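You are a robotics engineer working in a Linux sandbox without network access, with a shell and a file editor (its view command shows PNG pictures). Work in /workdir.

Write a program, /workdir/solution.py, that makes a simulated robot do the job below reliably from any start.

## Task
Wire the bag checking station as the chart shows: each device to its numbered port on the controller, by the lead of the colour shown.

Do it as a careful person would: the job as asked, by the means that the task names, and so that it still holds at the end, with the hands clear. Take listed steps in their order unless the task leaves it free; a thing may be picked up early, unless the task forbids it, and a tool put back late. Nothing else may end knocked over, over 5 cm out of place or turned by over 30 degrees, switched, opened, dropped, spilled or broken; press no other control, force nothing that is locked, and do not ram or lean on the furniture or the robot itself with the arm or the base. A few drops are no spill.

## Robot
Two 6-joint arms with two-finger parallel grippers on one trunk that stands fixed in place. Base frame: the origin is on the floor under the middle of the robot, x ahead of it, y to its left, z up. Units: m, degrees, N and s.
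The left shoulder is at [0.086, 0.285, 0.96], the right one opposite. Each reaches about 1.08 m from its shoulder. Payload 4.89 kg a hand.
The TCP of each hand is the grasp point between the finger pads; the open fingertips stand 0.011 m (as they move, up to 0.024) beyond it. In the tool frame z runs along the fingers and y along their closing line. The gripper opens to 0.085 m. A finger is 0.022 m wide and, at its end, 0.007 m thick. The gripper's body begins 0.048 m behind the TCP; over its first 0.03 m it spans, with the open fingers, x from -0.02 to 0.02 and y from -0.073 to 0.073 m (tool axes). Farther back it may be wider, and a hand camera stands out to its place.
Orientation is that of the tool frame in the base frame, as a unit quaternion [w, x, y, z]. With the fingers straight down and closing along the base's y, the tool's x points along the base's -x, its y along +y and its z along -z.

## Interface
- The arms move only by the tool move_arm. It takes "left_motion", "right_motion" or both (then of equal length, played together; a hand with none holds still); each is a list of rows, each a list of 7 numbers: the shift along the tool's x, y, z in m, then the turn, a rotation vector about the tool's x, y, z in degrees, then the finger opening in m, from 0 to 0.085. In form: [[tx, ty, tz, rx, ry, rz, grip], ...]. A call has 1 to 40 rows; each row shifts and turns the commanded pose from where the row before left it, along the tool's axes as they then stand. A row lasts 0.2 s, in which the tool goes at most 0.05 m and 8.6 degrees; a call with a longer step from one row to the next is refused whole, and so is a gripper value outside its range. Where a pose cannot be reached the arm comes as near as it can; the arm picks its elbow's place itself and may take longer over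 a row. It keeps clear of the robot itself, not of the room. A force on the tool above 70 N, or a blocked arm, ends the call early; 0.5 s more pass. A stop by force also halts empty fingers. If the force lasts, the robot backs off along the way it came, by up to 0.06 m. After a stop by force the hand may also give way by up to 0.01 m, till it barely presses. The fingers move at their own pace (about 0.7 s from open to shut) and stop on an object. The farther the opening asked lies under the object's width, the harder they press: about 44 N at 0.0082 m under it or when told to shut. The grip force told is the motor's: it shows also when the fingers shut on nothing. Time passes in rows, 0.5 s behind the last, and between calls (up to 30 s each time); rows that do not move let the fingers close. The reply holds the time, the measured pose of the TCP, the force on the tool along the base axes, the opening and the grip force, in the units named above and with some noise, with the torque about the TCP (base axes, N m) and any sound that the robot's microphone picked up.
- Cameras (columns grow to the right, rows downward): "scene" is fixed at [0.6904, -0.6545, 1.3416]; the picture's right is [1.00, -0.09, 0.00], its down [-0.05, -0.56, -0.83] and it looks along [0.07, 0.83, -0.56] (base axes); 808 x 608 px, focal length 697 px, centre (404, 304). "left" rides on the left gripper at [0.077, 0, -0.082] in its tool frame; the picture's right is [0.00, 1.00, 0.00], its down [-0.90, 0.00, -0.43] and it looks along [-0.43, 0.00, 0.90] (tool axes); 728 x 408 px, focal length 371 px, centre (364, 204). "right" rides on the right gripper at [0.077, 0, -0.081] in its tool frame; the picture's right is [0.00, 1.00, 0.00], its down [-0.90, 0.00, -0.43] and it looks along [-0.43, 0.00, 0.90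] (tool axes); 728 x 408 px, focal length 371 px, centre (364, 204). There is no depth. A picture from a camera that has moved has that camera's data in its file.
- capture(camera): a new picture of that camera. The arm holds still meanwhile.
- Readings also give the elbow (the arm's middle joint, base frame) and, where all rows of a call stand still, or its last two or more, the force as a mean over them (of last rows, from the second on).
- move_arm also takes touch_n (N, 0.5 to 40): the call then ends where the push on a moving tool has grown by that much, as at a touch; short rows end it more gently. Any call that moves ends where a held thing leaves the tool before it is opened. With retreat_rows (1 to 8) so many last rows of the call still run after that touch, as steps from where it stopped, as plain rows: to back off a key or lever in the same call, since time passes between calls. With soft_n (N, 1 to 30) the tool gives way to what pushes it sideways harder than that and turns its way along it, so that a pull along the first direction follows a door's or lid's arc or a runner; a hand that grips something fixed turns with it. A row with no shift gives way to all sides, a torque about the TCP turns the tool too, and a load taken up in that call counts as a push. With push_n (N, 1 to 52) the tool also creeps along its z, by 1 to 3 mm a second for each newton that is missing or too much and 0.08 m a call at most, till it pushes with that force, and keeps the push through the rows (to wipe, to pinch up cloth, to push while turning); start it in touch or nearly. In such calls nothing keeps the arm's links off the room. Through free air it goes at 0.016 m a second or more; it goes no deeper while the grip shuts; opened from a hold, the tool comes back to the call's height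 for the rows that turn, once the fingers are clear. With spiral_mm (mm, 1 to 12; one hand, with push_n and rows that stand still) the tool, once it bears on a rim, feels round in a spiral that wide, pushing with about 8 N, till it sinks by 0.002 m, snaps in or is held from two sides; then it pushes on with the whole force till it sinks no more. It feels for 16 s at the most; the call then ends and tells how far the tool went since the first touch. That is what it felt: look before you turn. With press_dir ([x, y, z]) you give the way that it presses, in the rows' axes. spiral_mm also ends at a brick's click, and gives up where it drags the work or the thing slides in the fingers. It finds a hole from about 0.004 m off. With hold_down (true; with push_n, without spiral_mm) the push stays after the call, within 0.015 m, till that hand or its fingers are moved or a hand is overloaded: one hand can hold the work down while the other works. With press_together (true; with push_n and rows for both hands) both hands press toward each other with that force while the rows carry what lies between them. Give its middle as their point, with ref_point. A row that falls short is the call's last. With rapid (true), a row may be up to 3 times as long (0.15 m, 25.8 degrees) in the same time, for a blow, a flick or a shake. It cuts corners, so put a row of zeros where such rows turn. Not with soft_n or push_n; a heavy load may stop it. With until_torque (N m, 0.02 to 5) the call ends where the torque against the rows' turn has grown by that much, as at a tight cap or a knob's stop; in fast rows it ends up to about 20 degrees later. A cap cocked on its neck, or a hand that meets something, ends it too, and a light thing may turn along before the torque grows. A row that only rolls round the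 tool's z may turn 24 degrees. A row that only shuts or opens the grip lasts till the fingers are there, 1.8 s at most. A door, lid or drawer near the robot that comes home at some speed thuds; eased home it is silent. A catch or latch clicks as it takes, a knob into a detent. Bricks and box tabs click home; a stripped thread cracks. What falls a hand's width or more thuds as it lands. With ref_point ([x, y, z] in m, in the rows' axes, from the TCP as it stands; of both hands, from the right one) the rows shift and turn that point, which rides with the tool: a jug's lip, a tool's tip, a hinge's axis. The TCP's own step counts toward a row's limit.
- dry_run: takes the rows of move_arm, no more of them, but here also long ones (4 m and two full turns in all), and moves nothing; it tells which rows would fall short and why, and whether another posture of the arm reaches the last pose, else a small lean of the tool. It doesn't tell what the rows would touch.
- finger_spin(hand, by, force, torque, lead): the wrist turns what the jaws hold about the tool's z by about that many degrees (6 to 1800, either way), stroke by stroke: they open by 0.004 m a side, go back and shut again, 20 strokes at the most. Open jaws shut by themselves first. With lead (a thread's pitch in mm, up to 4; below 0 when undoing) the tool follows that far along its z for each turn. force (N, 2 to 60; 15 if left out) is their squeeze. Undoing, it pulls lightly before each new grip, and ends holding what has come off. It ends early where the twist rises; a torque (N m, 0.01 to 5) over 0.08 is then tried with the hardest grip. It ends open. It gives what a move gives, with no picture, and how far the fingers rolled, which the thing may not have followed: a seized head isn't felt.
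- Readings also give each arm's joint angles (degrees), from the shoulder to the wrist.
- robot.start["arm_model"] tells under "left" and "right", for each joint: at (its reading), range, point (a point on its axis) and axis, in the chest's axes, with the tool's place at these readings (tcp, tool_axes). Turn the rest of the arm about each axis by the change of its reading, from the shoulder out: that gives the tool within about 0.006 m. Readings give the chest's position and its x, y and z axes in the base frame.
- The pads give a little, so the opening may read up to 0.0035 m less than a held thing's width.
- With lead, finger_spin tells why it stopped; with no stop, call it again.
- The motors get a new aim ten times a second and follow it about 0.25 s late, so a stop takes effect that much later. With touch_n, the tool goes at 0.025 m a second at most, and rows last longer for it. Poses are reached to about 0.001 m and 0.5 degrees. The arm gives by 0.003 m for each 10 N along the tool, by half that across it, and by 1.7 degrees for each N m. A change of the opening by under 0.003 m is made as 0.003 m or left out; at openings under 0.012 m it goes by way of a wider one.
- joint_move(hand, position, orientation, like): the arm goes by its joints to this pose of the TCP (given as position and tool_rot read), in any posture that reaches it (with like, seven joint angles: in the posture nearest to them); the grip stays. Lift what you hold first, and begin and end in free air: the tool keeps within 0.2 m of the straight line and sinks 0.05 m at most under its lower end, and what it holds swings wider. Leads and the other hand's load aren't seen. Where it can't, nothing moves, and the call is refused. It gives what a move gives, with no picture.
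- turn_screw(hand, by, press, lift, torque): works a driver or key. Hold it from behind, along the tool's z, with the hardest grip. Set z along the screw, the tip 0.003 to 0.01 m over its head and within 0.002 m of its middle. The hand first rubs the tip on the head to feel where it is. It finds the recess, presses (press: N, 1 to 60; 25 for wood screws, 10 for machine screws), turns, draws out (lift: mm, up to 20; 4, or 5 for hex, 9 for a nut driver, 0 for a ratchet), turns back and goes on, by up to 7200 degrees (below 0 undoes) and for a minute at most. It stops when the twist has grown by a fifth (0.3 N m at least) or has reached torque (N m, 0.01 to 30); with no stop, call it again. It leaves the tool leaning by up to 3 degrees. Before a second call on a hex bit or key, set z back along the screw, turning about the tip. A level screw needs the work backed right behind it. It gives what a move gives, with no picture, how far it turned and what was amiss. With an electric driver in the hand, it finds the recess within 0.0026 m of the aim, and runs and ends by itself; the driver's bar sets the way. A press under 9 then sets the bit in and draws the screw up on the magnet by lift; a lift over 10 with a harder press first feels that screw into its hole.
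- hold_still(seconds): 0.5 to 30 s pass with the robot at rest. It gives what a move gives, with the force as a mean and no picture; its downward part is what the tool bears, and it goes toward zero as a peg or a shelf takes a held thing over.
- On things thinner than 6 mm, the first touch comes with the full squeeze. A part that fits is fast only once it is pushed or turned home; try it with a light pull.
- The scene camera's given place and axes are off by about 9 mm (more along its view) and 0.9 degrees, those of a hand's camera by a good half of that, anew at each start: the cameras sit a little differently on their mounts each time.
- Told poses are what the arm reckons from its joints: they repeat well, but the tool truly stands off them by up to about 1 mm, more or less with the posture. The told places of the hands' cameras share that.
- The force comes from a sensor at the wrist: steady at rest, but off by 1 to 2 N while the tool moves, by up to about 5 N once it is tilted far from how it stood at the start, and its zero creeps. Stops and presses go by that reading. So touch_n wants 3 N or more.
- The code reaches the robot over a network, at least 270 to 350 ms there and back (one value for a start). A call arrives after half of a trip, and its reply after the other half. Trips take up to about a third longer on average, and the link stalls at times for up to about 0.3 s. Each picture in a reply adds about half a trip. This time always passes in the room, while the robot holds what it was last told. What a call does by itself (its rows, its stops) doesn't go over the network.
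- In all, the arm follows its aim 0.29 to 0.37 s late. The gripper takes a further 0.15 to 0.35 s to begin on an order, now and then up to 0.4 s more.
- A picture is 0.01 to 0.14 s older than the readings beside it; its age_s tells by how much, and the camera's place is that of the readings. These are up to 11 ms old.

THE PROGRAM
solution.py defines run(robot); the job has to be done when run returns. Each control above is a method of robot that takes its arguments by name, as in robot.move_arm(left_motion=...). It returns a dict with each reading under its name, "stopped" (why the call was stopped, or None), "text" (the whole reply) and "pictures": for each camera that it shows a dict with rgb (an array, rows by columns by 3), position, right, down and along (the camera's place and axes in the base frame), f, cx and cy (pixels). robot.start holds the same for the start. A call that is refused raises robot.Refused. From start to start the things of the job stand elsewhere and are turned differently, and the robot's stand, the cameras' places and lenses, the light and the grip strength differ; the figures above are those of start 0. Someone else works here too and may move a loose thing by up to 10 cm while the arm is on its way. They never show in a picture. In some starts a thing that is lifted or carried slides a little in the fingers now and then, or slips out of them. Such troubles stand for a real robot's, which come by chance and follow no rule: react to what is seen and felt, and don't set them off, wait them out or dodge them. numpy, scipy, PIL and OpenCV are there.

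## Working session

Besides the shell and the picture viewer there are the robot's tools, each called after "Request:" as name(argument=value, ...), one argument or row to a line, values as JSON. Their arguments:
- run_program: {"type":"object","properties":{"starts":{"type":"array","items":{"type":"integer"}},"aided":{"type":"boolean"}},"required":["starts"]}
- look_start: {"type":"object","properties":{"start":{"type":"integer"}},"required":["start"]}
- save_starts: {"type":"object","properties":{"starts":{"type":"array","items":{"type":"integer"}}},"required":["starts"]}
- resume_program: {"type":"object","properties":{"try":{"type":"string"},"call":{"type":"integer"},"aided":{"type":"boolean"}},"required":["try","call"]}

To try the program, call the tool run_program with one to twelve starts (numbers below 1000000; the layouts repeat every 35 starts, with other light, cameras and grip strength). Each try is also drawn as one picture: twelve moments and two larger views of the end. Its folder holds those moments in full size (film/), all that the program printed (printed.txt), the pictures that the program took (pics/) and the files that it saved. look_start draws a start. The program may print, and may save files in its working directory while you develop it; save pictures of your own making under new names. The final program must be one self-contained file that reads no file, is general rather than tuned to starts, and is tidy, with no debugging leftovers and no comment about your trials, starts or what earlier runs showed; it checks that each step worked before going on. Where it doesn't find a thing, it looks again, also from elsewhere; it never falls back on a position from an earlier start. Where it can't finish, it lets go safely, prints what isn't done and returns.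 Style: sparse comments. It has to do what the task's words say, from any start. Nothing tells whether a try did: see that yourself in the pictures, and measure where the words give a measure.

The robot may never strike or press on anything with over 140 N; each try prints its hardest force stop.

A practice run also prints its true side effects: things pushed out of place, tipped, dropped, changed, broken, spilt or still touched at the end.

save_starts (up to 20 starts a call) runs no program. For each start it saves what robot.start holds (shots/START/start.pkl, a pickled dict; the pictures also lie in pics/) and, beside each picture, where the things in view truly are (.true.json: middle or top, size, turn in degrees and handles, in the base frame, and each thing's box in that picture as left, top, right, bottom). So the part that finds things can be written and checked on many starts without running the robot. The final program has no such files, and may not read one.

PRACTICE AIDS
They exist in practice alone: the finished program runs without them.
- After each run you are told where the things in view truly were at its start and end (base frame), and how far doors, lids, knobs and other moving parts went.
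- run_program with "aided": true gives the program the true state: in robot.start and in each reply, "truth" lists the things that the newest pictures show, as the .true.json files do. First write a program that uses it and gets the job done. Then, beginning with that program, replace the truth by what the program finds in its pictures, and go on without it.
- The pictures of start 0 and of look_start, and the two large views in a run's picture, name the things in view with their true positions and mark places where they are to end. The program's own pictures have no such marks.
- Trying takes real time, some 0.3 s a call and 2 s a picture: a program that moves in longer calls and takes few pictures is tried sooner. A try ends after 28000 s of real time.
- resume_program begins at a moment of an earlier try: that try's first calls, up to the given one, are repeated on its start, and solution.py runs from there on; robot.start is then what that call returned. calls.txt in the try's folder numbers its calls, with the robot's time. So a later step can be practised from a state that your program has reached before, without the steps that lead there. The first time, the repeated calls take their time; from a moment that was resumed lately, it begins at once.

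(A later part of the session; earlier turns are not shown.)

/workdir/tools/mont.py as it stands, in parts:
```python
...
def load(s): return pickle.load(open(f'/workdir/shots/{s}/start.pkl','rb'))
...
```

```bash
cd /workdir; sed -n 1,40p runs/038_start224/trace.txt | cut -c1-220; sed -n '/^327 CONNECT/,$p' runs/038_start224/trace.txt | grep -v "come_down\|look_again" | cut -c1-170; python - <<'E'
import pickle,glob,numpy as np
np.set_printoptions(suppress=True,precision=4,linewidth=170)
for f in sorted(glob.glob('runs/03[78]*/state.pkl')):
    m,B,P=pickle.load(open(f,'rb'));print(f[5:17],m['left'],m['right'],'%.4f %.4f'%(B['left'][0][0],B['right'][0][0]),'%.2f %.2f'%(B['left'][1],B['right'][1]))
E
```

```text
 32   feel  -> True [0.7338 0.2536 0.7641] F[0.6, -0.2, 0.9]
 33   touch_table  -> None 0.7395565713070676
 42   feel  -> True [0.7355 0.1586 0.7648] F[-0.4, 0.0, 1.5]
 43   touch_table  -> None 0.7402634262860327
 43 LEADS [(1, 'blue', 'P(0.2840,0.7768) P(0.4141,0.7769)'), (2, 'yellow', 'P(0.2339,0.7767) P(-0.1331,0.7784)'), (3, 'red', 'P(0.1836,0.7767) P(0.5542,0.7769)'), (4, 'green', 'P(0.1337,0.7766) P(0.0071,0.7785)')]
 43   find_plugs  -> b(0.6611,0.3348,0.7465 h-115 p-1 r1 f0.92) b(0.7041,0.3136,0.7464 h-116 p5 r1 f0.84) 
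 43   find_plugs  -> y(0.7130,0.1044,0.7472 h115 p-1 r-0 f0.95) y(0.6812,0.0968,0.7472 h118 p-1 r0 f0.93) 
 43   find_plugs  -> r(0.7626,0.3110,0.7464 h-106 p2 r0 f0.91) r(0.8089,0.2980,0.7464 h-105 p0 r0 f0.91) 
 43   find_plugs  -> g(0.8627,0.1023,0.7472 h83 p-0 r-5 f0.95) g(0.8197,0.1056,0.7472 h89 p2 r-4 f0.94) 
 43   best  -> D(s0.230 G(0.815,-0.128 h-17 t0 w0.016 c0) swing-30 draw0.07 -> g(0.8161,0.0501,0.7472 h48 p0 r0 f0.00)) 
 43   order  -> yellow red blue green 
 43 STEP yellow
 49   find_plugs  -> y(0.7125,0.1048,0.7473 h116 p5 r-0 f0.92) y(0.6810,0.0966,0.7473 h118 p-2 r0 f0.92) 
 49   plan_grasp  -> G(0.713,0.103 h116 t20 w0.030 c0) 
 49   plan_grasp  -> None 
 49 CONNECT right y(0.7125,0.1048,0.7473 h116 p5 r-0 f0.92) P(-0.1331,0.7784)
 51   look_again  -> y(0.7123,0.1037,0.7471 h115 p-1 r-0 f0.99) 
 51   plan_grasp  -> G(0.713,0.102 h115 t20 w0.030 c0) 
 53   feel  -> True [0.7162 0.0943 0.7664] F[-0.4, 0.3, 1.3]
 53   come_down  -> True 
 55   grip right 0.0000 -> None (0.014, 23.5)
 57   fit_held  -> y(0.8513,-0.1313,0.7756 h-0 p0 r-0 f0.87) 
 57   sight_port  -> [0.8858, -0.1321, 0.7786] 
 59   feel  -> False [ 0.8496 -0.1338  0.8018] F[0.0, 0.3, -0.2]
 60   play 36 [ 0.8522 -0.1345  0.8019] [-0.8, 0.0, -0.3] None 
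 61   play 36 [ 0.8533 -0.1344  0.8006] [-16.9, -2.1, 0.1] None 
 62   play 36 [ 0.8544 -0.1344  0.7997] [-21.4, -1.5, -0.7] None 
 63   play 36 [ 0.8561 -0.1343  0.7993] [-25.8, -2.5, -0.8] None 
 64   play 36 [ 0.8568 -0.1346  0.7976] [-27.3, -0.4, -3.7] None 
 65   play 36 [ 0.8588 -0.1344  0.8001] [-24.5, -1.1, 1.5] None 
 66   play 36 [ 0.8585 -0.1345  0.7987] [-26.8, -0.9, -1.1] None 
 67   play 36 [ 0.8596 -0.1333  0.7983] [-26.4, 1.8, -2.0] None 
 68   play 36 [ 0.8611 -0.1358  0.7979] [-24.8, -2.8, -2.8] None 
 69   play 36 [ 0.8618 -0.1347  0.7977] [-24.7, 0.6, -3.0] None 
 70   play 36 [ 0.8632 -0.1347  0.7965] [-23.2, 2.7, -3.3] None 
 71   play 36 [ 0.8654 -0.1345  0.7978] [-19.7, 0.7, -1.9] None 
 72   play 36 [ 0.8666 -0.1347  0.7965] [-21.4, 0.8, -4.0] None 
 73   play 36 [ 0.8667 -0.134   0.7961] [-21.9, 2.9, -4.0] None 
 74   play 36 [ 0.8669 -0.1352  0.796 ] [-27.5, -3.6, -1.2] None 
 75   play 36 [ 0.8671 -0.1349  0.7961] [-29.1, 0.1, -1.5] None 
327 CONNECT left b(0.7169,0.3746,0.7465 h-102 p1 r1 f0.89) P(0.2840,0.7768)
329   plan_grasp  -> G(0.717,0.377 h-102 t20 w0.032 c0) 
331   feel  -> True [0.7184 0.3844 0.7656] F[1.7, 0.3, 0.4]
333   grip left 0.0000 -> None (0.0161, 23.9)
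335   fit_held  -> b(0.8405,0.2839,0.7763 h-0 p0 r0 f0.91) 
335   sight_port  -> [0.884, 0.2842, 0.7764] 
337   feel  -> False [0.8509 0.2854 0.7976] F[-3.3, -1.6, -0.5]
338   play 36 [0.8547 0.2851 0.7976] [-4.8, -1.1, 0.3] None 
339   play 36 [0.8612 0.2846 0.7978] [-10.4, 0.4, 1.0] snap 
340   grip left 0.0281 -> None (0.0281, 0.1)
341 STEP green
348   find_plugs  -> g(0.8537,0.0674,0.7472 h14 p-2 r-0 f0.93) g(0.8335,0.1186,0.7473 h9 p-4 r2 f0.90) 
348   plan_grasp  -> G(0.852,0.067 h14 t20 w0.032 c0) 
348   plan_grasp  -> G(0.832,0.118 h9 t20 w0.032 c0) 
348 CONNECT right g(0.8537,0.0674,0.7472 h14 p-2 r-0 f0.93) P(0.0071,0.7785)
350   plan_grasp  -> G(0.852,0.067 h15 t20 w0.032 c0) 
352   feel  -> True [0.8461 0.0659 0.7664] F[0.1, 0.3, 0.6]
354   grip right 0.0000 -> None (0.0161, 23.8)
356   fit_held  -> g(0.8435,0.0094,0.7765 h0 p0 r0 f0.96) 
356   sight_port  -> [0.886, 0.0066, 0.7781] 
358   feel  -> False [0.852  0.0048 0.8001] F[-2.0, 2.2, -0.9]
359   play 36 [0.8551 0.0055 0.7988] [-6.3, 1.9, -0.6] None 
360   play 36 [0.8599 0.0053 0.7988] [-15.3, 0.1, 0.0] None 
361   play 36 [0.8639 0.0053 0.7988] [-12.8, 0.8, -1.6] snap 
362   grip right 0.0281 -> None (0.0281, 0.0)
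363 STEP green
369   find_plugs  -> g(0.8271,0.1175,0.7473 h6 p-4 r2 f0.91) 
369   plan_grasp  -> G(0.825,0.117 h6 t20 w0.032 c0) 
369 CONNECT left g(0.8271,0.1175,0.7473 h6 p-4 r2 f0.91) P(0.1337,0.7766)
372   plan_grasp  -> G(0.823,0.114 h6 t20 w0.032 c0) 
374   feel  -> True [0.8157 0.1139 0.7654] F[0.3, -0.7, 0.8]
376   grip left 0.0000 -> None (0.0161, 23.5)
378   fit_held  -> g(0.8408,0.1335,0.7753 h-0 p0 r0 f0.90) 
378   sight_port  -> [0.8837, 0.1341, 0.7771] 
380   feel  -> False [0.8502 0.1342 0.7976] F[-2.5, 0.3, -1.7]
381   play 36 [0.854  0.1342 0.7977] [-3.9, 0.1, -1.6] None 
382   play 36 [0.8602 0.1344 0.7977] [-9.8, 0.8, -0.2] snap 
383   grip left 0.0281 -> None (0.0281, 0.0)
386   plug_in_port  -> r(0.8705,0.5538,0.7764 h1 p-1 r0 f0.98) 
386   stands_out left r(0.8706,0.5540,0.7764 h-0 p0 r0 f0.00) -> 0.0001 
389   plug_in_port  -> b(0.8698,0.4141,0.7766 h-0 p-1 r0 f0.96) 
389   stands_out left b(0.8703,0.4142,0.7767 h-0 p0 r0 f0.00) -> 0.0005 
391   plug_in_port  -> b(0.8707,0.2841,0.7765 h-0 p-0 r-0 f0.97) 
391   stands_out left b(0.8700,0.2842,0.7764 h-0 p0 r0 f0.00) -> -0.0007 
394   plug_in_port  -> y(0.8692,0.2333,0.7769 h3 p0 r-0 f0.99) 
394   stands_out left y(0.8699,0.2339,0.7768 h-0 p0 r0 f0.00) -> 0.0008 
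397   plug_in_port  -> r(0.8701,0.1843,0.7768 h-0 p0 r-0 f0.97) 
397   stands_out left r(0.8698,0.1842,0.7768 h-0 p0 r0 f0.00) -> -0.0002 
399   plug_in_port  -> g(0.8699,0.1340,0.7771 h0 p-1 r-0 f0.96) 
399   stands_out left g(0.8697,0.1341,0.7771 h-0 p0 r0 f0.00) -> -0.0001 
403   plug_in_port  -> g(0.8722,0.0069,0.7780 h0 p-1 r-0 f0.97) 
403   stands_out right g(0.8720,0.0066,0.7781 h-0 p0 r0 f0.00) -> -0.0003 
406   plug_in_port  -> y(0.8718,-0.1320,0.7786 h-0 p0 r0 f0.00) 
408   plug_in_port  -> y(0.8718,-0.1320,0.7786 h-0 p0 r0 f0.00) 
411   plug_in_port  -> y(0.8718,-0.1320,0.7786 h-0 p0 r0 f0.00) 
411   stands_out right y(0.8718,-0.1320,0.7786 h-0 p0 r0 f0.00) -> None 
411 STEP yellow
417   find_plugs  -> y(0.7695,0.1701,0.7472 h-40 p-0 r-0 f0.90) 
417   plan_grasp  -> G(0.766,0.169 h-40 t20 w0.026 c0) 
417 CONNECT right y(0.7695,0.1701,0.7472 h-40 p-0 r-0 f0.90) P(-0.1321,0.7786)
417   !! pick the arm has no room for its way
417 STEP yellow
423   find_plugs  -> y(0.7695,0.1700,0.7472 h-41 p-0 r-0 f0.90) 
423   plan_grasp  -> None 
423   best  -> L(G(0.774,0.166 h-41 t30 w0.023 c52) swing-14 draw0 -> y(0.7845,0.0650,0.7472 h-55 p0 r0 f0.00)) 
427   feel  -> False [0.7657 0.1728 0.7686] F[-0.4, 0.2, -0.2]
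428   grip right 0.0000 -> None (0.014, 23.7)
430   grip right 0.0260 -> None (0.026, 0.1)
431 STEP yellow
437   find_plugs  -> y(0.7842,0.0690,0.7473 h-83 p-5 r0 f0.94) 
437   plan_grasp  -> None 
437   best  -> L(G(0.784,0.069 h-83 t0 w0.023 c14) swing-13 draw0 -> y(0.7392,-0.0360,0.7473 h-96 p0 r0 f0.00)) 
441   feel  -> False [0.7839 0.0673 0.7661] F[-0.5, 0.5, 0.2]
442   grip right 0.0000 -> None (0.0135, 23.2)
444   grip right 0.0255 -> None (0.0255, 0.0)
445 STEP yellow
451   find_plugs  -> y(0.7335,-0.0306,0.7474 h-123 p-5 r0 f0.89) 
451   plan_grasp  -> G(0.735,-0.029 h-123 t20 w0.030 c0) 
451 CONNECT right y(0.7335,-0.0306,0.7474 h-123 p-5 r0 f0.89) P(-0.1321,0.7786)
453   plan_grasp  -> G(0.733,-0.031 h-121 t20 w0.030 c0) 
455   feel  -> True [ 0.7373 -0.0241  0.7663] F[-0.9, 0.1, 0.8]
457   grip right 0.0000 -> None (0.014, 23.5)
459   fit_held  -> y(0.8486,-0.1295,0.7785 h0 p-8 r0 f0.91) 
459   sight_port  -> [0.8858, -0.1334, 0.7787] 
461   feel  -> False [ 0.8497 -0.1356  0.7962] F[-0.5, 0.9, -0.6]
462   play 36 [ 0.8522 -0.1347  0.7962] [-3.6, 2.3, -0.8] None 
463   play 36 [ 0.8552 -0.1345  0.7961] [-12.0, 0.9, 0.1] None 
464   play 36 [ 0.856  -0.1344  0.7964] [-17.5, 0.6, 0.7] None 
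465   play 36 [ 0.8604 -0.1344  0.7957] [-13.9, 1.1, -1.2] snap 
466   grip right 0.0260 -> None (0.0255, 0.0)
470   plug_in_port  -> r(0.8705,0.5538,0.7764 h1 p-1 r0 f0.99) 
470   stands_out left r(0.8706,0.5540,0.7764 h-0 p0 r0 f0.00) -> 0.0001 
473   plug_in_port  -> b(0.8698,0.4141,0.7766 h-0 p-1 r0 f0.97) 
473   stands_out left b(0.8703,0.4142,0.7767 h-0 p0 r0 f0.00) -> 0.0006 
475   plug_in_port  -> b(0.8709,0.2841,0.7765 h-0 p-0 r-0 f0.97) 
475   stands_out left b(0.8700,0.2842,0.7764 h-0 p0 r0 f0.00) -> -0.0008 
477   plug_in_port  -> y(0.8689,0.2333,0.7769 h2 p0 r-0 f0.99) 
477   stands_out left y(0.8699,0.2339,0.7768 h-0 p0 r0 f0.00) -> 0.0010 
480   plug_in_port  -> r(0.8698,0.1844,0.7768 h-0 p0 r-0 f0.97) 
480   stands_out left r(0.8698,0.1842,0.7768 h-0 p0 r0 f0.00) -> 0.0001 
483   plug_in_port  -> g(0.8696,0.1338,0.7771 h0 p-0 r0 f0.97) 
483   stands_out left g(0.8697,0.1341,0.7771 h-0 p0 r0 f0.00) -> 0.0001 
486   plug_in_port  -> g(0.8724,0.0068,0.7781 h0 p-1 r-0 f0.98) 
486   stands_out right g(0.8720,0.0066,0.7781 h-0 p0 r0 f0.00) -> -0.0005 
489   plug_in_port  -> y(0.8722,-0.1329,0.7786 h-0 p-1 r-0 f0.95) 
489   stands_out right y(0.8718,-0.1334,0.7787 h-0 p0 r0 f0.00) -> -0.0004 
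491 END t 1024.0 cpu 33.9
037_start180 [-0.0067 -0.0027 -0.0011  0.0026 -0.0007  0.0032] [-0.0017  0.0006  0.0005 -0.0022 -0.0126 -0.0102] 0.8844 0.8861 -0.04 0.05
037_start181 [ 0.0002 -0.0003  0.0099  0.0038 -0.0008 -0.0047] [ 0.0026  0.0044 -0.0041 -0.0042 -0.0058  0.0084] 0.8858 0.8839 0.07 -0.01
037_start182 [-0.0006  0.0058  0.0075  0.0068  0.0037  0.0048] [-0.0015 -0.0006 -0.0124 -0.0051  0.0004 -0.0021] 0.8851 0.8850 -0.09 -0.22
037_start183 [ 0.0033 -0.0001 -0.0011  0.0074  0.0087 -0.0003] [-0.0008 -0.0048 -0.0015  0.0052 -0.0043 -0.0018] 0.8856 0.8845 0.11 -0.03
037_start184 [ 0.0067 -0.0037  0.0071 -0.0008  0.0029  0.0023] [-0.0007  0.0007  0.0009  0.0011  0.0032  0.0032] 0.8854 0.8848 0.15 0.07
037_start185 [-0.0033  0.0059 -0.0119  0.0069 -0.0061  0.0026] [ 0.001  -0.0039 -0.0009 -0.0062 -0.0046  0.0017] 0.8846 0.8847 0.01 0.12
037_start186 [-0.0034  0.0024 -0.0018 -0.0003  0.0065 -0.0102] [-0.001   0.0009  0.0115  0.0007  0.0005 -0.002 ] 0.8837 0.8854 -0.09 0.01
037_start187 [ 0.0001 -0.0006 -0.0047 -0.0078 -0.0101 -0.0026] [-0.0023 -0.0006  0.0024  0.0026 -0.0052 -0.002 ] 0.8843 0.8855 0.07 0.03
037_start188 [-0.0019  0.004  -0.0015  0.002  -0.0001  0.0085] [ 0.0023  0.0046 -0.0028 -0.0051 -0.0066 -0.0004] 0.8843 0.8846 0.03 0.07
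037_start191 [ 0.0039 -0.001   0.0048  0.0067 -0.0017 -0.002 ] [-0.0004 -0.0005  0.0162 -0.0008  0.0003  0.0049] 0.8857 0.8849 0.22 0.18
037_start192 [ 0.0028 -0.0007  0.0061 -0.0037  0.006  -0.0062] [-0.0016 -0.0028  0.001  -0.001   0.0083  0.0024] 0.8858 0.8840 0.10 0.01
037_start193 [ 0.0053 -0.0004  0.0023  0.0066 -0.0004 -0.0062] [-0.0011  0.0004  0.0037  0.0088 -0.0023 -0.0021] 0.8859 0.8848 0.09 0.11
038_start195 [ 0.002   0.0025  0.0088  0.0002 -0.0096 -0.0031] [ 0.0014 -0.0021 -0.005  -0.0085 -0.0029  0.008 ] 0.8848 0.8853 -0.07 0.00
038_start196 [ 0.0032 -0.0049 -0.0005 -0.0021  0.0011 -0.0005] [ 0.0004 -0.0022 -0.0049  0.0082 -0.0147  0.003 ] 0.8855 0.8845 0.08 -0.05
038_start198 [ 0.0013  0.0046  0.0005 -0.0076  0.0114  0.0052] [-0.0021 -0.0018  0.0068  0.0007  0.001   0.0022] 0.8848 0.8854 0.07 0.09
038_start203 [ 0.0024  0.0011 -0.0115 -0.0013 -0.0036 -0.0029] [-0.004  -0.0025 -0.0006  0.0023  0.0021 -0.0041] 0.8846 0.8855 -0.17 -0.02
038_start205 [ 0.0001  0.0024  0.0091 -0.0026 -0.0028 -0.0025] [ 0.0088  0.0033 -0.0026 -0.0039  0.0035  0.0061] 0.8853 0.8837 0.17 0.21
038_start210 [-0.0017 -0.0008 -0.0022 -0.0082  0.0027 -0.002 ] [-0.0045  0.0025 -0.0003 -0.0004 -0.0036 -0.0019] 0.8842 0.8859 0.08 0.05
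038_start214 [ 0.0057 -0.0022 -0.001  -0.0008 -0.0011  0.0032] [ 0.0015  0.003  -0.0043 -0.0066  0.0072 -0.0033] 0.8845 0.8849 0.05 0.13
038_start224 [ 0.0039 -0.0015 -0.0008  0.002  -0.0054  0.0121] [-0.0076  0.001  -0.0139  0.004  -0.004  -0.0031] 0.8838 0.8862 -0.12 -0.08
038_start225 [-0.0007 -0.0033  0.0016 -0.0062  0.0124  0.0004] [ 0.0066  0.0065  0.0043 -0.     -0.0065  0.0077] 0.8843 0.8855 0.05 0.07
```

```bash
cd /workdir; cat src/10_view.py src/20_station.py
```

```text
# ---------------------------------------------------------------- cameras

class View:
    """A picture of a hand camera; its place follows that camera's mount correction."""

    def __init__(self, picture, hand, mounts, tool, opening):
        self.rgb = np.ascontiguousarray(picture["rgb"])
        self.hand, self.mounts, self.tool, self.opening = hand, mounts, tool, opening
        self.told_place = np.array(picture["position"], float)
        axes = np.array([picture["right"], picture["down"], picture["along"]], float).T
        self.told_axes = Rotation.from_matrix(axes).as_matrix()
        self.lens = np.array([[picture["f"], 0, picture["cx"] - 0.5],
                              [0, picture["f"], picture["cy"] - 0.5], [0, 0, 1]])
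        self.grey = cv2.cvtColor(self.rgb, cv2.COLOR_RGB2GRAY)
        self.kept = {}

    def pose(self, mount=None):
        mount = self.mounts[self.hand] if mount is None else mount
        return (self.told_place + self.told_axes @ mount[:3],
                self.told_axes @ cv2.Rodrigues(mount[3:].copy())[0])

    def pixels(self, points):
        place, axes = self.pose()
        local = (np.asarray(points) - place) @ axes @ self.lens.T
        return local[..., :2] / np.maximum(local[..., 2:], 1e-4)

    def rays(self, pixels, mount=None):
        place, axes = self.pose(mount)
        pixels = np.asarray(pixels, float)
        flat = (pixels - self.lens[:2, 2]) / self.lens[0, 0]
        rays = np.concatenate([flat, np.ones_like(flat[..., :1])], -1) @ axes.T
        return place, rays / np.linalg.norm(rays, axis=-1, keepdims=True)

    def on_plane(self, pixels, point, normal):
        place, rays = self.rays(pixels)
        return place + rays * ((point - place) @ normal / (rays @ normal))[..., None]

    def flatten(self, image, corner, column_step, row_step, size):
        """The image as it falls on a plane grid."""
        place, axes = self.pose()
        grid = self.lens @ axes.T @ np.array([column_step, row_step, corner - place]).T
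        return cv2.warpPerspective(image, grid, size, flags=cv2.INTER_LINEAR | cv2.WARP_INVERSE_MAP)

    def clear(self):
        """1 where the hand's own fingers cannot be in the picture."""
        if "clear" not in self.kept:
            mask = np.ones(self.grey.shape, np.uint8)
            place, axes = self.tool
            for part in finger_parts(self.opening, 0.003):
                hull = cv2.convexHull(np.clip(self.pixels(place + part @ axes.T), -3e3, 3e3).astype(np.int32))
                cv2.fillConvexPoly(mask, hull, 0)
            mask[:2] = mask[-2:] = mask[:, :2] = mask[:, -2:] = 0
            self.kept["clear"] = mask
        return self.kept["clear"]


def fingertip(opening):
    """How far the fingertips stand beyond the TCP."""
    return np.sqrt(0.0575 ** 2 - (opening / 2 - 0.0055) ** 2) - 0.0329


def box_corners(xs, ys, zs):
    return np.array([[x, y, z] for x in xs for y in ys for z in zs])


def finger_parts(opening, margin=0.0):
    """Convex pieces of both fingers and their links, in tool axes."""
    tip, half, m = fingertip(opening), opening / 2, margin

    def cut(x, inner, outer, z):
        return box_corners((-x - m, x + m), (inner - m, outer + m), (z,))

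    knuckle = cut(0.014, half, half + 0.031, tip - 0.047)
    root = cut(0.011, half, half + 0.015, tip - 0.034)
    pieces = [np.vstack([cut(0.011, half, half + 0.007, tip + m), root]),
              np.vstack([root, knuckle]),
              np.vstack([cut(0.0195, half, half + 0.014, tip - 0.039), cut(0.0195, 0.007, 0.02, -0.075)]),
              np.vstack([knuckle, cut(0.014, 0.045, 0.068, -0.068 - 0.2 * opening)])]
    return pieces + [piece * [1, -1, 1] for piece in pieces]


def meet(places, rays, owner, count):
    """For each owner, the point nearest to all of its rays."""
    across = np.eye(3) - rays[:, :, None] * rays[:, None, :]
    left, right = np.zeros((count, 3, 3)), np.zeros((count, 3))
    np.add.at(left, owner, across)
    np.add.at(right, owner, np.einsum("nij,nj->ni", across, places))
    return np.linalg.solve(left + 1e-9 * np.eye(3), right[..., None])[..., 0]


def peak(score):
    """The highest value of a score map and its place to a fraction of a cell."""
    row, column = np.unravel_index(np.argmax(score), score.shape)
    if not (0 < row < score.shape[0] - 1 and 0 < column < score.shape[1] - 1):
        return -1.0, np.array([column, row], float)

    def shift(a, b, c):
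        return 0.5 * (a - c) / min(a - 2 * b + c, -1e-9)

    return float(score[row, column]), np.array([column + shift(*score[row, column - 1:column + 2]),
                                                row + shift(*score[row - 1:row + 2, column])])


# ---------------------------------------------------------------- the station

@dataclass
class Front:
    """The upright plane of the boxes' fronts; heading points into the boxes."""
    point: np.ndarray
    heading: float

    @property
    def inward(self):
        return toward(self.heading)

    @property
    def rightward(self):
        return toward(self.heading - 90)

    def gap(self, points):
        return (self.point - points) @ self.inward

    def along(self, points):
        return (points - self.point) @ self.rightward

    def at(self, along, z):
        return self.point * [1, 1, 0] + np.multiply.outer(along, self.rightward) + np.multiply.outer(z, UP)


class Strip:
    """A part of the front plane, drawn as seen from straight ahead."""

    def __init__(self, front, middle, half_width, half_height, cell):
        self.cell, self.right = cell, front.rightward
        self.size = (2 * round(half_width / cell) + 1, 2 * round(half_height / cell) + 1)
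        self.corner = middle - (self.right * (self.size[0] // 2) - UP * (self.size[1] // 2)) * cell

    def draw(self, view, image=None):
        image = view.grey.astype(np.float32) if image is None else image
        return view.flatten(image, self.corner, self.right * self.cell, -UP * self.cell, self.size)

    def point(self, cells):
        cells = np.asarray(cells, float) * self.cell
        return self.corner + cells[..., :1] * self.right - cells[..., 1:] * UP


def stereo_points(first, second):
    sift = cv2.SIFT_create(contrastThreshold=0.015)
    found = [sift.detectAndCompute(cv2.normalize(v.grey, None, 0, 255, cv2.NORM_MINMAX), v.clear())
             for v in (first, second)]
    if min(len(keys) for keys, _ in found) < 2:
        return np.zeros((0, 3))
    (place_a, rays_a), (place_b, rays_b) = [v.rays([k.pt for k in keys])
                                            for v, (keys, _) in zip((first, second), found)]
    normals = np.cross(rays_a, place_b - place_a)
    normals /= np.linalg.norm(normals, axis=1, keepdims=True)
    allowed = (np.abs(normals @ rays_b.T) < 0.012).astype(np.uint8)
    pairs = np.array([(m[0].queryIdx, m[0].trainIdx)
                      for m in cv2.BFMatcher().knnMatch(found[0][1], found[1][1], 2, allowed)
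                      if len(m) == 2 and m[0].distance < 0.75 * m[1].distance], int).reshape(-1, 2)
    count = len(pairs)
    points = meet(np.repeat([place_a, place_b], count, 0), np.vstack([rays_a[pairs[:, 0]], rays_b[pairs[:, 1]]]),
                  np.tile(np.arange(count), 2), count)
    depth = np.einsum("ni,ni->n", points - place_a, rays_a[pairs[:, 0]])
    return points[(depth > 0.1) & (depth < 0.8)]


def upright_plane(points):
    """The upright plane before the robot that carries the widest spread of marks."""
    best, front = 0, None
    for heading in np.arange(-30.0, 30.1, 0.5):
        depth, along = points @ toward(heading), points @ toward(heading - 90)
        for distance in np.unique(np.round(depth / 0.003)) * 0.003:
            on = np.abs(depth - distance) < 0.006
            if on.sum() > best:
                low, high = np.percentile(points[on, 2], (15, 85))
                cells = {(round(a / 0.01), round(z / 0.012)) for a, z in zip(along[on], points[on, 2])}
                score = len(cells) * min(1.0, (high - low) / 0.02) ** 2
                if score > best:
                    middle = np.median(points[on], 0)
                    best, front = score, Front(middle + toward(heading) * (np.median(depth[on]) - middle @ toward(heading)), heading)
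    if best < 15:
        raise Trouble("the fronts of the boxes were not found")
    return front


def follow_marks(views, front, reach):
    """Corners on the front plane, each with its pixel in every view that shows it."""
    strip, half = Strip(front, front.point, 0.55, 0.055, 0.0005), 14
    search = round(reach / strip.cell)
    drawn = [cv2.GaussianBlur(strip.draw(v), (0, 0), 1.0) for v in views]
    valid = [cv2.erode(strip.draw(v, v.clear()), np.ones((2 * half + 1,) * 2), borderValue=0) for v in views]
    grid = strip.point(np.stack(np.meshgrid(np.arange(strip.size[0]), np.arange(strip.size[1])), -1))
    nearness = [ok / np.linalg.norm(grid - v.pose()[0], axis=-1) for v, ok in zip(views, valid)]
    nearest, tracks = np.argmax(nearness, 0), []
    for k, image in enumerate(drawn):
        corners = cv2.goodFeaturesToTrack(image, 40, 0.08, 14, mask=valid[k] * (nearest == k), blockSize=9)
        for x, y in ([] if corners is None else corners[:, 0].astype(int)):
            patch = image[y - half:y + half + 1, x - half:x + half + 1]
            track = [(k, views[k].pixels(strip.point((x, y))))]
            for j, other in enumerate(drawn):
                if j == k or not valid[j][y, x]:
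                    continue
                left, top = max(0, x - half - search), max(0, y - half - search)
                area = other[top:y + half + search + 1, left:x + half + search + 1]
                score, place = peak(cv2.matchTemplate(area, patch, cv2.TM_CCOEFF_NORMED))
                if score > 0.85:
                    track.append((j, views[j].pixels(strip.point(place + (left + half, top + half)))))
            if len(track) >= 3:
                tracks.append(track)
    return tracks


def adjust_mount(views, tracks):
    """The mount correction that makes the rays of each mark meet, and the marks."""
    owner = np.array([k for k, track in enumerate(tracks) for _ in track])
    shown = np.array([j for track in tracks for j, _ in track])
    pixels = np.array([p for track in tracks for _, p in track])

    def misses(mount):
        places, rays = np.zeros((2, len(owner), 3))
        for j, view in enumerate(views):
            places[shown == j], rays[shown == j] = view.rays(pixels[shown == j], mount)
        points = meet(places, rays, owner, len(tracks))
        seen = points[owner] - places
        return np.cross(seen / np.linalg.norm(seen, axis=1, keepdims=True), rays) * views[0].lens[0, 0], points

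    mount, good = views[0].mounts[views[0].hand], np.ones(len(tracks), bool)
    for limit in (3.0, 1.5, 1.2):
        mount = least_squares(lambda m: np.r_[misses(m)[0][good[owner]].ravel(), m[:3] / 0.005, m[3:] / 0.01],
                              mount, loss="soft_l1", f_scale=0.5, x_scale=0.01).x
        miss, points = misses(mount)
        worst = np.zeros(len(tracks))
        np.maximum.at(worst, owner, np.linalg.norm(miss, axis=1))
        good = worst < max(limit, np.median(worst))
    return mount, points[good]


def calibrate(views, front):
    """Corrects one camera's mount; gives the front plane as this camera sees it."""
    for reach in (0.012, 0.004):
        tracks = follow_marks(views, front, reach)
        if len(tracks) < 15:
            raise Trouble("too few marks on the boxes to set the camera by")
        views[0].mounts[views[0].hand], points = adjust_mount(views, tracks)
        along, gap = front.along(points), front.gap(points)
        line = least_squares(lambda c: c[0] + c[1] * along - gap, [np.median(gap), 0.0],
                             loss="cauchy", f_scale=0.0005).x
        front = Front(front.point - line[0] * front.inward, front.heading - np.degrees(line[1]))
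    return front


@dataclass(eq=False)
class Port:
    place: np.ndarray
    shape: str
    on_controller: bool
    seated: str = ""
    used: bool = False
    home: bool = False


def port_pattern(shape, on_controller, cell):
    """A dark hole with a thin light rim, on a dark or a light face."""
    fine = cell / 4
    across, down = (4 * (2 * round(half / cell) + 1) for half in ((0.011, 0.0085) if shape == "square" else (0.008, 0.008)))
    x, y = np.meshgrid((np.arange(across) - (across - 1) / 2) * fine, (np.arange(down) - (down - 1) / 2) * fine)
    outside = np.maximum(np.abs(x) - 0.0065, np.abs(y) - 0.0045) if shape == "square" else np.hypot(x, y) - 0.0032
    hole, rim, face = (0.0, 1.0, 0.1) if on_controller else (0.0, 0.8, 1.0)
    pattern = np.select([outside < 0, outside < 0.0007], [hole, rim], face).astype(np.float32)
    return cv2.resize(cv2.GaussianBlur(pattern, (0, 0), 0.0006 / fine), None, fx=0.25, fy=0.25, interpolation=cv2.INTER_AREA)


def port_scores(views, strip, shape, on_controller):
    """How well a port fits at each cell of the strip, over the views that show that cell."""
    pattern = port_pattern(shape, on_controller, strip.cell)
    rows, columns = (n // 2 for n in pattern.shape)
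    total, weights = np.zeros((2, strip.size[1], strip.size[0]), np.float32)
    for view in views:
        image = cv2.copyMakeBorder(strip.draw(view), rows, rows, columns, columns, cv2.BORDER_REPLICATE)
        weight = cv2.erode(strip.draw(view, view.clear()), np.ones(pattern.shape), borderValue=0)
        total += weight * cv2.matchTemplate(image, pattern, cv2.TM_CCOEFF_NORMED)
        weights += weight
    return total / np.maximum(weights, min(2, len(views)))


def find_ports(views, front):
    """The ports of the one row that runs along the boxes, from left to right."""
    strip = Strip(front, front.point, 0.55, 0.045, 0.0005)
    found = []
    for shape in ("square", "round"):
        for on_controller in (True, False):
            score = port_scores(views, strip, shape, on_controller)
            tops = (score == cv2.dilate(score, np.ones((21, 21)))) & (score > (0.5 if on_controller else 0.8))
            for row, column in zip(*np.nonzero(tops)):
                place = strip.point(peak(score[row - 2:row + 3, column - 2:column + 3])[1] + (column - 2, row - 2))
                found.append((score[row, column], Port(place, shape, on_controller)))
    found.sort(key=lambda item: -item[0])
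    rows = [[item for item in found if abs(item[1].place[2] - port.place[2]) < 0.0025] for _, port in found]
    ports = []
    for _, port in max(rows, key=lambda row: sum(score ** 4 for score, _ in row), default=[]):
        if all(np.linalg.norm(port.place - other.place) > 0.025 for other in ports):
            ports.append(port)
    return sorted(ports, key=lambda port: front.along(port.place))


def merged(rows, front):
    ports = []
    for port in (port for row in rows for port in row):
        if all(np.linalg.norm(port.place - other.place) > 0.025 for other in ports):
            ports.append(port)
    return sorted(ports, key=lambda port: front.along(port.place))


def sight_port(view, front, port):
    """Where the port shows between the fingers; else where the survey had it."""
    surveyed = front.at(front.along(port.place), port.place[2])
    pattern = port_pattern(port.shape, port.on_controller, 0.00025)[8:-8, 10:-10]
    strip = Strip(front, surveyed, *(np.array(pattern.shape[::-1]) // 2 * 0.00025 + 0.005), 0.00025)
    score, cell = peak(cv2.matchTemplate(strip.draw(view), pattern, cv2.TM_CCOEFF_NORMED))
    return strip.point(cell + np.array(pattern.shape[::-1]) // 2) if score > 0.45 else surveyed
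```

```bash
cd /workdir; cat > tools/t_ins.py <<'E'
import glob,re,pickle,sys,numpy as np
for d in sorted(g for p in sys.argv[1:] for g in glob.glob(f'runs/{p}*')):
    T=open(d+'/trace.txt').read().splitlines();L=pickle.load(open(d+'/log.pkl','rb'));out=[];hand=None;cur=None
    for l in T:
        if 'CONNECT' in l: hand=l.split()[2];cur=None
        m=re.match(r'\s*(\d+)\s+fit_held\s+-> (\w)\(([-\d.]+),([-\d.]+),([-\d.]+) h(\S+) p(\S+) r\S+ f([\d.]+)',l)
        if m:
            n=int(m[1]);p=np.array(next(e[2] for e in L[n::-1] if hand+'_position' in e[2])[hand+'_position'])
            dd=(np.array([float(m[k]) for k in (3,4,5)])-p)*1e3;cur=[f'{hand[0]}{m[2]}[{dd[0]:.0f},{dd[1]:.1f},{dd[2]:.0f}]',0,''];out.append(cur)
        if cur and 'play 36' in l: cur[1]+=1
        if cur and 'spiral' in l: cur[2]+='S'
    print(d[5:].replace('_start',':'),' '.join(f'{a}{b}{c}' for a,b,c in out))
E
python tools/t_ins.py 030 035 036 037 038
```

```text
030:140 ry[11,0.0,-21]2 ly[12,0.7,-22]2 lr[13,0.6,-23]3 lr[13,0.5,-22]2 lb[13,0.3,-22]3 lb[13,0.5,-22]2 rg[12,0.2,-21]2 rg[11,-0.3,-20]2
030:142 lr[13,-0.1,-22]2 lr[12,-0.1,-22]3 lb[13,-0.2,-22]3 lb[12,0.0,-22]3 ry[9,-0.6,-21]2 ly[14,0.0,-22]3 rg[11,-0.3,-21]3 rg[11,-0.5,-21]3
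030:154 ry[8,0.1,-20]2 ly[11,-1.9,-21]2 lr[10,-1.7,-21]2 lr[9,-1.5,-20]2 lb[10,-1.1,-22]2 lb[11,-1.3,-21]2 lg[12,-1.4,-21]2 rg[9,0.4,-20]3
030:155 rg[13,0.0,-22]3 rg[13,-0.1,-21]3 ry[15,0.0,-24]5 lr[14,1.2,-23]4 lr[13,1.2,-22]3 lb[13,1.1,-22]3 lb[10,0.5,-21]2
030:159 rg[11,-0.4,-20]2 rg[11,0.1,-20]2 lr[9,0.2,-20]2 lr[11,0.3,-21]3 lb[13,0.1,-21]3 lb[11,0.5,-20]3 ry[11,-0.3,-21]2 ly[10,-0.1,-20]4
030:162 lr[12,-1.6,-23]3 lr[10,-1.8,-22]2 lb[12,-1.3,-23]3 lb[11,-1.6,-22]2 ry[10,0.7,-22]2 ly[15,-1.4,-22]3 rg[9,0.7,-21]2 rg[10,1.1,-20]2
030:164 rg[13,-0.4,-22]4 rg[13,-0.1,-22]3 ry[11,-0.2,-22]3 ly[11,-0.9,-22]2 lr[11,-0.8,-23]3 lr[11,-1.1,-22]2 lb[13,-1.4,-22]3 lb[13,-1.3,-23]3
030:165 rg[11,-0.2,-21]3 rg[11,-0.3,-20]3 lr[11,1.1,-21]2 lr[13,0.9,-22]2 lb[13,1.2,-22]3 lb[11,1.1,-22]2 ry[13,-0.2,-20]3 ly[10,1.1,-22]2
030:167 rg[11,-0.1,-21]2 rg[10,0.2,-21]2 ly[11,0.2,-22]2 ry[11,-0.5,-22]3 lr[12,0.6,-21]2 lr[12,-0.2,-22]2 lb[14,0.4,-23]3 lb[12,0.6,-22]2
030:169 lb[12,0.1,-23]3 lb[12,0.5,-23]2 lr[11,0.8,-21]2 lr[12,0.5,-22]2 rg[11,0.9,-22]3 rg[12,0.7,-22]5 ry[11,0.5,-21]2 ly[11,0.7,-19]3
030:172 ry[14,-0.6,-22]4 ly[12,1.0,-23]3 lr[12,1.0,-20]2 lb[14,1.3,-22]3 lb[13,1.1,-23]3 rg[13,-0.8,-22]5 rg[13,-0.3,-21]3
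030:173 rg[12,-0.5,-20]3 rg[11,-0.5,-20]2 ry[11,-1.0,-21]3 ly[10,1.6,-23]2 lr[15,2.2,-24]3 lr[13,1.8,-22]3 lb[14,1.2,-22]2 lb[15,2.1,-23]3
035:190 rg[11,1.2,-22]3 rg[11,1.2,-21]2 ly[14,0.1,-22]3 lr[11,0.0,-22]2 lr[11,-0.2,-22]2 lb[12,0.1,-22]3 lb[12,0.0,-22]23 ry[11,1.3,-21]2
035:207 lr[12,-0.3,-22]2 lr[11,0.0,-21]2 lb[10,-0.4,-22]2 lb[13,-0.1,-22]3 rg[12,-0.5,-21]2 rg[10,-0.3,-21]2 ry[9,-0.5,-21]2 ly[12,-0.4,-21]2
036:176 rg[13,-1.3,-22]5 rg[11,-0.8,-21]3 lr[13,0.1,-22]2 lr[13,0.4,-22]2 lb[14,0.6,-23]3 lb[13,0.6,-21]3 ry[13,-1.0,-21]3 ly[12,0.2,-23]3
036:178 ry[12,-1.0,-20]2 ly[10,0.5,-21]2 rg[12,-0.9,-21]3 rg[11,-0.6,-21]3 lr[12,0.8,-21]2 lr[11,0.9,-21]2 lb[13,0.9,-22]3 lb[13,0.7,-22]3
037:180 lr[13,0.2,-23]3 lr[12,0.2,-22]3 lb[13,0.6,-22]3 lb[12,-0.2,-22]3 rg[10,-1.1,-20]2 rg[11,-1.1,-20]2 ry[10,-0.9,-19]2 ly[11,0.5,-21]3
037:181 ry[11,-0.4,-21]3 ly[13,0.0,-22]3 lr[12,-0.4,-22]2 lr[12,0.0,-22]2 lb[13,-0.4,-22]3 lb[13,-0.2,-22]2 rg[11,-0.3,-21]3 rg[11,-0.6,-21]3
037:182 ry[10,-0.5,-21]3 ly[12,-1.4,-21]2 lr[9,-1.2,-21]2 lr[11,-1.2,-21]2 lb[12,-1.3,-21]2 lb[11,-1.4,-20]2 rg[10,-0.8,-21]3 rg[11,-0.7,-21]3
037:183 ry[9,-0.8,-20]2 ly[13,0.1,-22]3 lr[12,0.2,-22]2 lr[12,-0.2,-21]2 lb[14,0.3,-22]2 lb[13,0.2,-22]2 lg[13,-0.1,-23]3 rg[11,-0.7,-20]3
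037:184 ry[11,-0.2,-21]2 ly[10,1.1,-22]2 lr[13,1.5,-22]3 lr[12,1.2,-22]2 lb[12,1.1,-21]2 lb[12,1.4,-22]3 rg[12,-0.3,-21]3 rg[10,-0.4,-21]2
037:185 rg[11,0.5,-21]3 rg[10,0.6,-21]2 lr[11,-0.8,-22]3 lr[11,-0.9,-22]3 lb[11,-0.7,-22]3 lb[12,-0.8,-21]2 ry[10,0.7,-21]2 ly[13,-0.8,-22]3
037:186 rg[11,-0.6,-20]2 rg[11,-0.5,-20]4 ry[13,-0.5,-21]3 ly[12,0.6,-22]3 lr[12,0.4,-22]2 lr[13,0.4,-21]3 lb[13,0.7,-22]3 lb[11,0.8,-21]2
037:187 rg[12,-0.1,-21]2 rg[11,-0.3,-20]2 lr[12,0.1,-22]2 lr[12,0.2,-22]3 lb[14,-0.1,-23]3 lb[12,0.3,-22]2 ry[10,-0.1,-21]2 ly[13,-0.1,-23]2
037:188 lr[11,0.4,-22]2 lr[13,0.6,-22]3 lb[12,0.5,-23]2 lb[12,0.3,-22]6 rg[14,-1.2,-22]3 rg[12,-1.4,-22]3 ry[13,-1.3,-22]4 ly[12,0.5,-23]3
037:191 lr[12,-0.3,-22]3 lr[14,-0.7,-23]3 lb[12,-0.4,-23]3 lb[13,-0.4,-22]2 ry[12,0.1,-21]2 ly[13,-0.4,-23]3 rg[13,0.1,-22]3 rg[15,0.2,-21]4
037:192 rg[13,0.1,-22]3 rg[12,0.1,-21]2 ry[11,0.6,-21]2 ly[10,0.6,-21]2 lr[11,0.5,-21]2 lr[11,1.0,-22]2 lb[14,0.9,-22]5 lb[13,0.9,-21]2
037:193 ry[13,-0.4,-21]2 ly[10,0.2,-20]2 lr[10,0.3,-20]2 lr[11,0.2,-20]2 lb[11,0.3,-20]2 lb[12,0.1,-20]2 rg[12,-0.4,-21]3 rg[13,-0.8,-21]3
038:195 ry[10,1.4,-22]3 ly[12,-1.0,-22]2 lr[11,-1.2,-22]2 lr[11,-1.5,-22]2 lb[11,-1.5,-22]2 lb[11,-1.0,-22]2 rg[10,1.7,-21]2 rg[11,1.5,-23]5
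038:196 rg[13,-0.3,-21]3 rg[10,0.0,-21]3 ry[11,-0.3,-22]3 ly[14,0.5,-23]4 lr[12,0.2,-23]2 lr[12,0.0,-22]2 lb[12,-0.4,-22]2 lb[12,0.0,-22]2
038:198 ry[14,-0.7,-22]2 ly[12,-0.2,-22]3 lr[13,0.2,-22]3 lr[12,0.1,-22]2 lb[12,-0.2,-22]2 lb[11,0.0,-21]2 rg[13,-0.6,-21]3 rg[11,-0.7,-21]3
038:201 
038:203 lb[13,0.8,-21]2 lb[12,1.0,-21]2 rg[12,-0.8,-21]3 rg[13,-0.9,-21]5 ry[12,-0.6,-21]2 ly[10,0.8,-22]2 lr[12,0.8,-21]2 lr[11,0.9,-21]2
038:205 lr[12,0.9,-21]2 lr[8,1.3,-20]2 lb[12,1.1,-21]2 lb[12,1.0,-21]2 rg[13,-1.4,-21]3 rg[11,-1.2,-21]3 ry[14,-1.3,-22]3 ly[10,1.2,-20]2
038:209 
038:210 ry[11,0.6,-22]3 ly[12,0.9,-22]2 lr[10,0.5,-22]3 lr[11,0.4,-22]2 lb[11,0.6,-22]3 lb[12,0.7,-22]2 rg[11,0.1,-21]3 rg[10,0.4,-21]2
038:212 
038:214 lr[13,0.0,-22]3 lr[12,0.0,-22]3 lb[11,0.3,-23]2 lb[13,0.7,-22]3 rg[13,0.0,-22]3 rg[12,-0.8,-21]2 ly[12,0.2,-22]3 ry[10,0.0,-21]2
038:224 ry[16,2.1,-23]16 ry[10,2.8,-28]0 ly[10,-0.6,-21]2 lr[10,-0.5,-22]2 lr[10,-0.3,-21]2 lb[11,-0.3,-22]2 lb[10,-0.6,-21]2 rg[11,1.7,-22]3 lg[11,-0.6,-21]2 ry[14,2.2,-20]4
038:225 rg[11,1.0,-23]2 rg[10,1.1,-20]3 ly[14,-0.8,-22]3 ry[11,1.0,-21]3 lr[12,-0.9,-23]3 lr[12,-0.5,-22]2 lb[13,-0.5,-23]3 lb[11,-0.5,-22]2
```

```bash
cd /workdir; cat tools/res.sh; cat dev/res*.py 2>/dev/null | head -40; cat src/30_plug.py; sed -n '/^2[0-9][0-9] STEP blue/,$p' runs/035_start190/trace.txt | grep -A26 "^3[0-9][0-9]   fit_held" | sed -n 30,75p | cut -c1-150
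```

```text
#!/bin/bash
# res.sh RUN seated lead
cd /workdir; python tools/mkst.py $1; echo "SEATED='$2'; LEAD=$3" >> dev/st.py; tools/build.sh dev/st.py dev/e13.py dev/hook.py

# ---------------------------------------------------------------- plugs

def ring(x, radius):
    angles = np.arange(16) * np.pi / 8
    return np.c_[np.full(16, x), radius * np.cos(angles), radius * np.sin(angles)]


def rounded_box(half, radius):
    steps = np.vstack([np.eye(3), np.sqrt(0.5) * (1 - np.eye(3))]) * radius
    return np.vstack([(np.array(half) - radius + steps) * signs for signs in box_corners(*[(-1, 1)] * 3)])


class Model:
    """A plug about the middle of its body, x toward its tip."""

    def __init__(self, shape, length, width, height, tip):
        self.length, self.width, self.height, self.tip = length, width, height, tip
        half = length / 2
        self.boot = np.vstack([ring(-half, 0.0036), ring(-half - 0.011, 0.0026), ring(-half - 0.016, 0.0026)])
        if shape == "square":
            self.body = rounded_box((half, width / 2, height / 2), 0.0012)
            self.metal = box_corners((half, half + tip), (-0.006, 0.006), (-0.004, 0.004))
        else:
            self.body = np.vstack([ring(half, width / 2), ring(-half + 0.001, width / 2), ring(-half, width / 2 - 0.001)])
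            self.metal = np.vstack([ring(half, 0.0028), ring(half + tip, 0.002)])


MODELS = {"square": Model("square", 0.028, 0.016, 0.014, 0.012), "round": Model("round", 0.028, 0.014, 0.014, 0.009)}


@dataclass(eq=False)
class Plug:
    """pose holds the body's middle, then heading, pitch (tip up) and roll."""
    colour: str
    shape: str
    pose: np.ndarray
    fit: float = 0.0

    @property
    def model(self):
        return MODELS[self.shape]

    @property
    def place(self):
        return self.pose[:3]

    @property
    def heading(self):
        return self.pose[3]

    def points(self, local, pose=None):
        pose = self.pose if pose is None else pose
        axes = Rotation.from_euler("ZYX", pose[3:] * [1, -1, 1], degrees=True).as_matrix()
        return pose[:3] + np.asarray(local) @ axes.T

    def tip(self):
        return self.points([self.model.length / 2 + self.model.tip, 0, 0])


def sample(image, pixels):
    return ndimage.map_coordinates(image, [pixels[..., 1], pixels[..., 0]], order=1, mode="constant", output=np.float32)


def depth_inside(corners, pixels):
    """How far pixels lie inside the convex hull of the corners."""
    hull = cv2.convexHull(corners.astype(np.float32))[:, 0]
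    edges = np.roll(hull, -1, 0) - hull
    inward = np.c_[-edges[:, 1], edges[:, 0]] / (np.linalg.norm(edges, axis=1, keepdims=True) + 1e-9)
    return (pixels @ inward.T - (hull * inward).sum(1)).min(1)


def outline(view, plug, count=64):
    """Points of the body on its outline in the view, with the outward ways there."""
    body = plug.model.body
    corners = view.pixels(plug.points(body))
    order = cv2.convexHull(corners.astype(np.float32), returnPoints=False)[:, 0]
    edges = corners[np.roll(order, -1)] - corners[order]
    lengths = np.linalg.norm(edges, axis=1) + 1e-9
    ends = np.cumsum(lengths)
    at = (np.arange(count) + 0.5) / count * ends[-1]
    edge = np.searchsorted(ends, at)
    part = (1 - (ends[edge] - at) / lengths[edge])[:, None]
    local = body[order[edge]] * (1 - part) + body[np.roll(order, -1)[edge]] * part
    outward = np.c_[edges[edge, 1], -edges[edge, 0]] / lengths[edge, None]
    pixels = view.pixels(plug.points(local))
    keep = depth_inside(view.pixels(plug.points(plug.model.boot)), pixels) < -1.5
    if (view.pose()[0] - plug.place) @ toward(plug.heading) > plug.model.length / 2:
        keep &= depth_inside(view.pixels(plug.points(plug.model.metal)), pixels) < -1.0
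    height, width = view.grey.shape
    keep &= np.all((pixels > 3) & (pixels < (width - 4, height - 4)), axis=1)
    return local[keep], pixels[keep], outward[keep]


def colour_edges(view, colour, pixels, outward, reach):
    """How far outward the colour ends at each pixel; NaN where it does not."""
    steps = np.arange(-reach - 3, reach + 3.01, 0.5)
    line = pixels[:, None] + steps[:, None] * outward[:, None]
    level = sample(chroma(view, colour), line)
    inside = sample(colour_mask(view, colour), line)
    fall = -ndimage.gaussian_filter1d(level, 1.2, axis=1, order=1)
    middle = slice(6, len(steps) - 6)
    ends = (inside[:, :-12] + inside[:, 2:-10] > 1.2) & (level[:, 12:] < 0.45 * level[:, 1:-11])
    best = np.argmax(fall[:, middle] * ends * np.exp(-0.5 * (steps[middle] / reach) ** 2), axis=1)
    rows = np.arange(len(pixels))
    a, b, c = (fall[rows, best + 6 + k] for k in (-1, 0, 1))
    found = steps[best + 6] + 0.5 * np.clip(0.5 * (a - c) / np.minimum(a - 2 * b + c, -1e-9), -1, 1)
    return np.where(ends[rows, best] & (b > 0), found, np.nan)


def fit_plug(views, plug, slack, reaches=(0.005, 0.003, 0.0015, 0.001), anchor=None):
    """Moves the model till its outline lies on the colour's edge; slack tells how far each figure may be off."""
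    anchor = plug.pose.copy() if anchor is None else anchor
    plug, slack = Plug(plug.colour, plug.shape, plug.pose.copy()), np.array(slack, float)
    for reach in reaches:
        marks, total = [], 0
        for view in views:
            scale = view.lens[0, 0] / np.linalg.norm(plug.place - view.pose()[0])
            local, pixels, outward = outline(view, plug)
            total += len(local)
            if len(local):
                shift = colour_edges(view, plug.colour, pixels, outward, max(2.0, round(reach * scale)))
                ok = np.isfinite(shift)
                marks.append((view, local[ok], pixels[ok] + shift[ok, None] * outward[ok], outward[ok], scale))
        if sum(len(mark[1]) for mark in marks) < 12:
            return plug

        def misses(pose):
            return np.concatenate([((view.pixels(plug.points(local, pose)) - edge) * outward).sum(1) / scale
                                   for view, local, edge, outward, scale in marks])

        soft = max(0.0003, reach / 3)
        plug.pose = least_squares(lambda pose: np.r_[soft * np.arcsinh(misses(pose) / soft) / 0.0008, (pose - anchor) / slack],
                                  plug.pose, x_scale=[0.001] * 3 + [3.0] * 3, max_nfev=6).x
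    plug.fit = float(np.exp(-0.5 * (misses(plug.pose) / 0.0008) ** 2).sum() / max(total, 40))
    return plug

353   plug_in_port  -> b(0.8715,0.1837,0.7771 h-0 p-0 r-0 f0.99) 
353   stands_out left b(0.8712,0.1839,0.7771 h-0 p0 r0 f0.00) -> -0.0003 
356   plug_in_port  -> y(0.8706,0.1340,0.7771 h-0 p1 r-0 f0.99) 
356   stands_out left y(0.8711,0.1338,0.7771 h-0 p0 r0 f0.00) -> 0.0005 
358   plug_in_port  -> r(0.8700,0.0852,0.7771 h-3 p-0 r0 f1.00) 
358   stands_out left r(0.8710,0.0839,0.7771 h-0 p0 r0 f0.00) -> 0.0010 
361   plug_in_port  -> g(0.8685,0.0366,0.7772 h-1 p-1 r0 f0.99) 
361   stands_out right g(0.8707,0.0360,0.7773 h0 p0 r0 f0.00) -> 0.0022 
362 PRESS_HOME right g(0.8707,0.0360,0.7773 h0 p0 r0 f0.00) P(0.0360,0.7773)
363   grip right 0.0260 -> None (0.0255, 0.0)
365   grip right 0.0000 -> None (0.0035, 32.4)
366   play 36 [0.8298 0.0367 0.7961] [-8.7, -0.1, 0.5] None 
367   play 36 [0.8313 0.0373 0.7954] [-12.2, 0.5, 1.5] None 
368   play 36 [0.8326 0.0375 0.7954] [-18.9, -1.3, 2.6] None 
```

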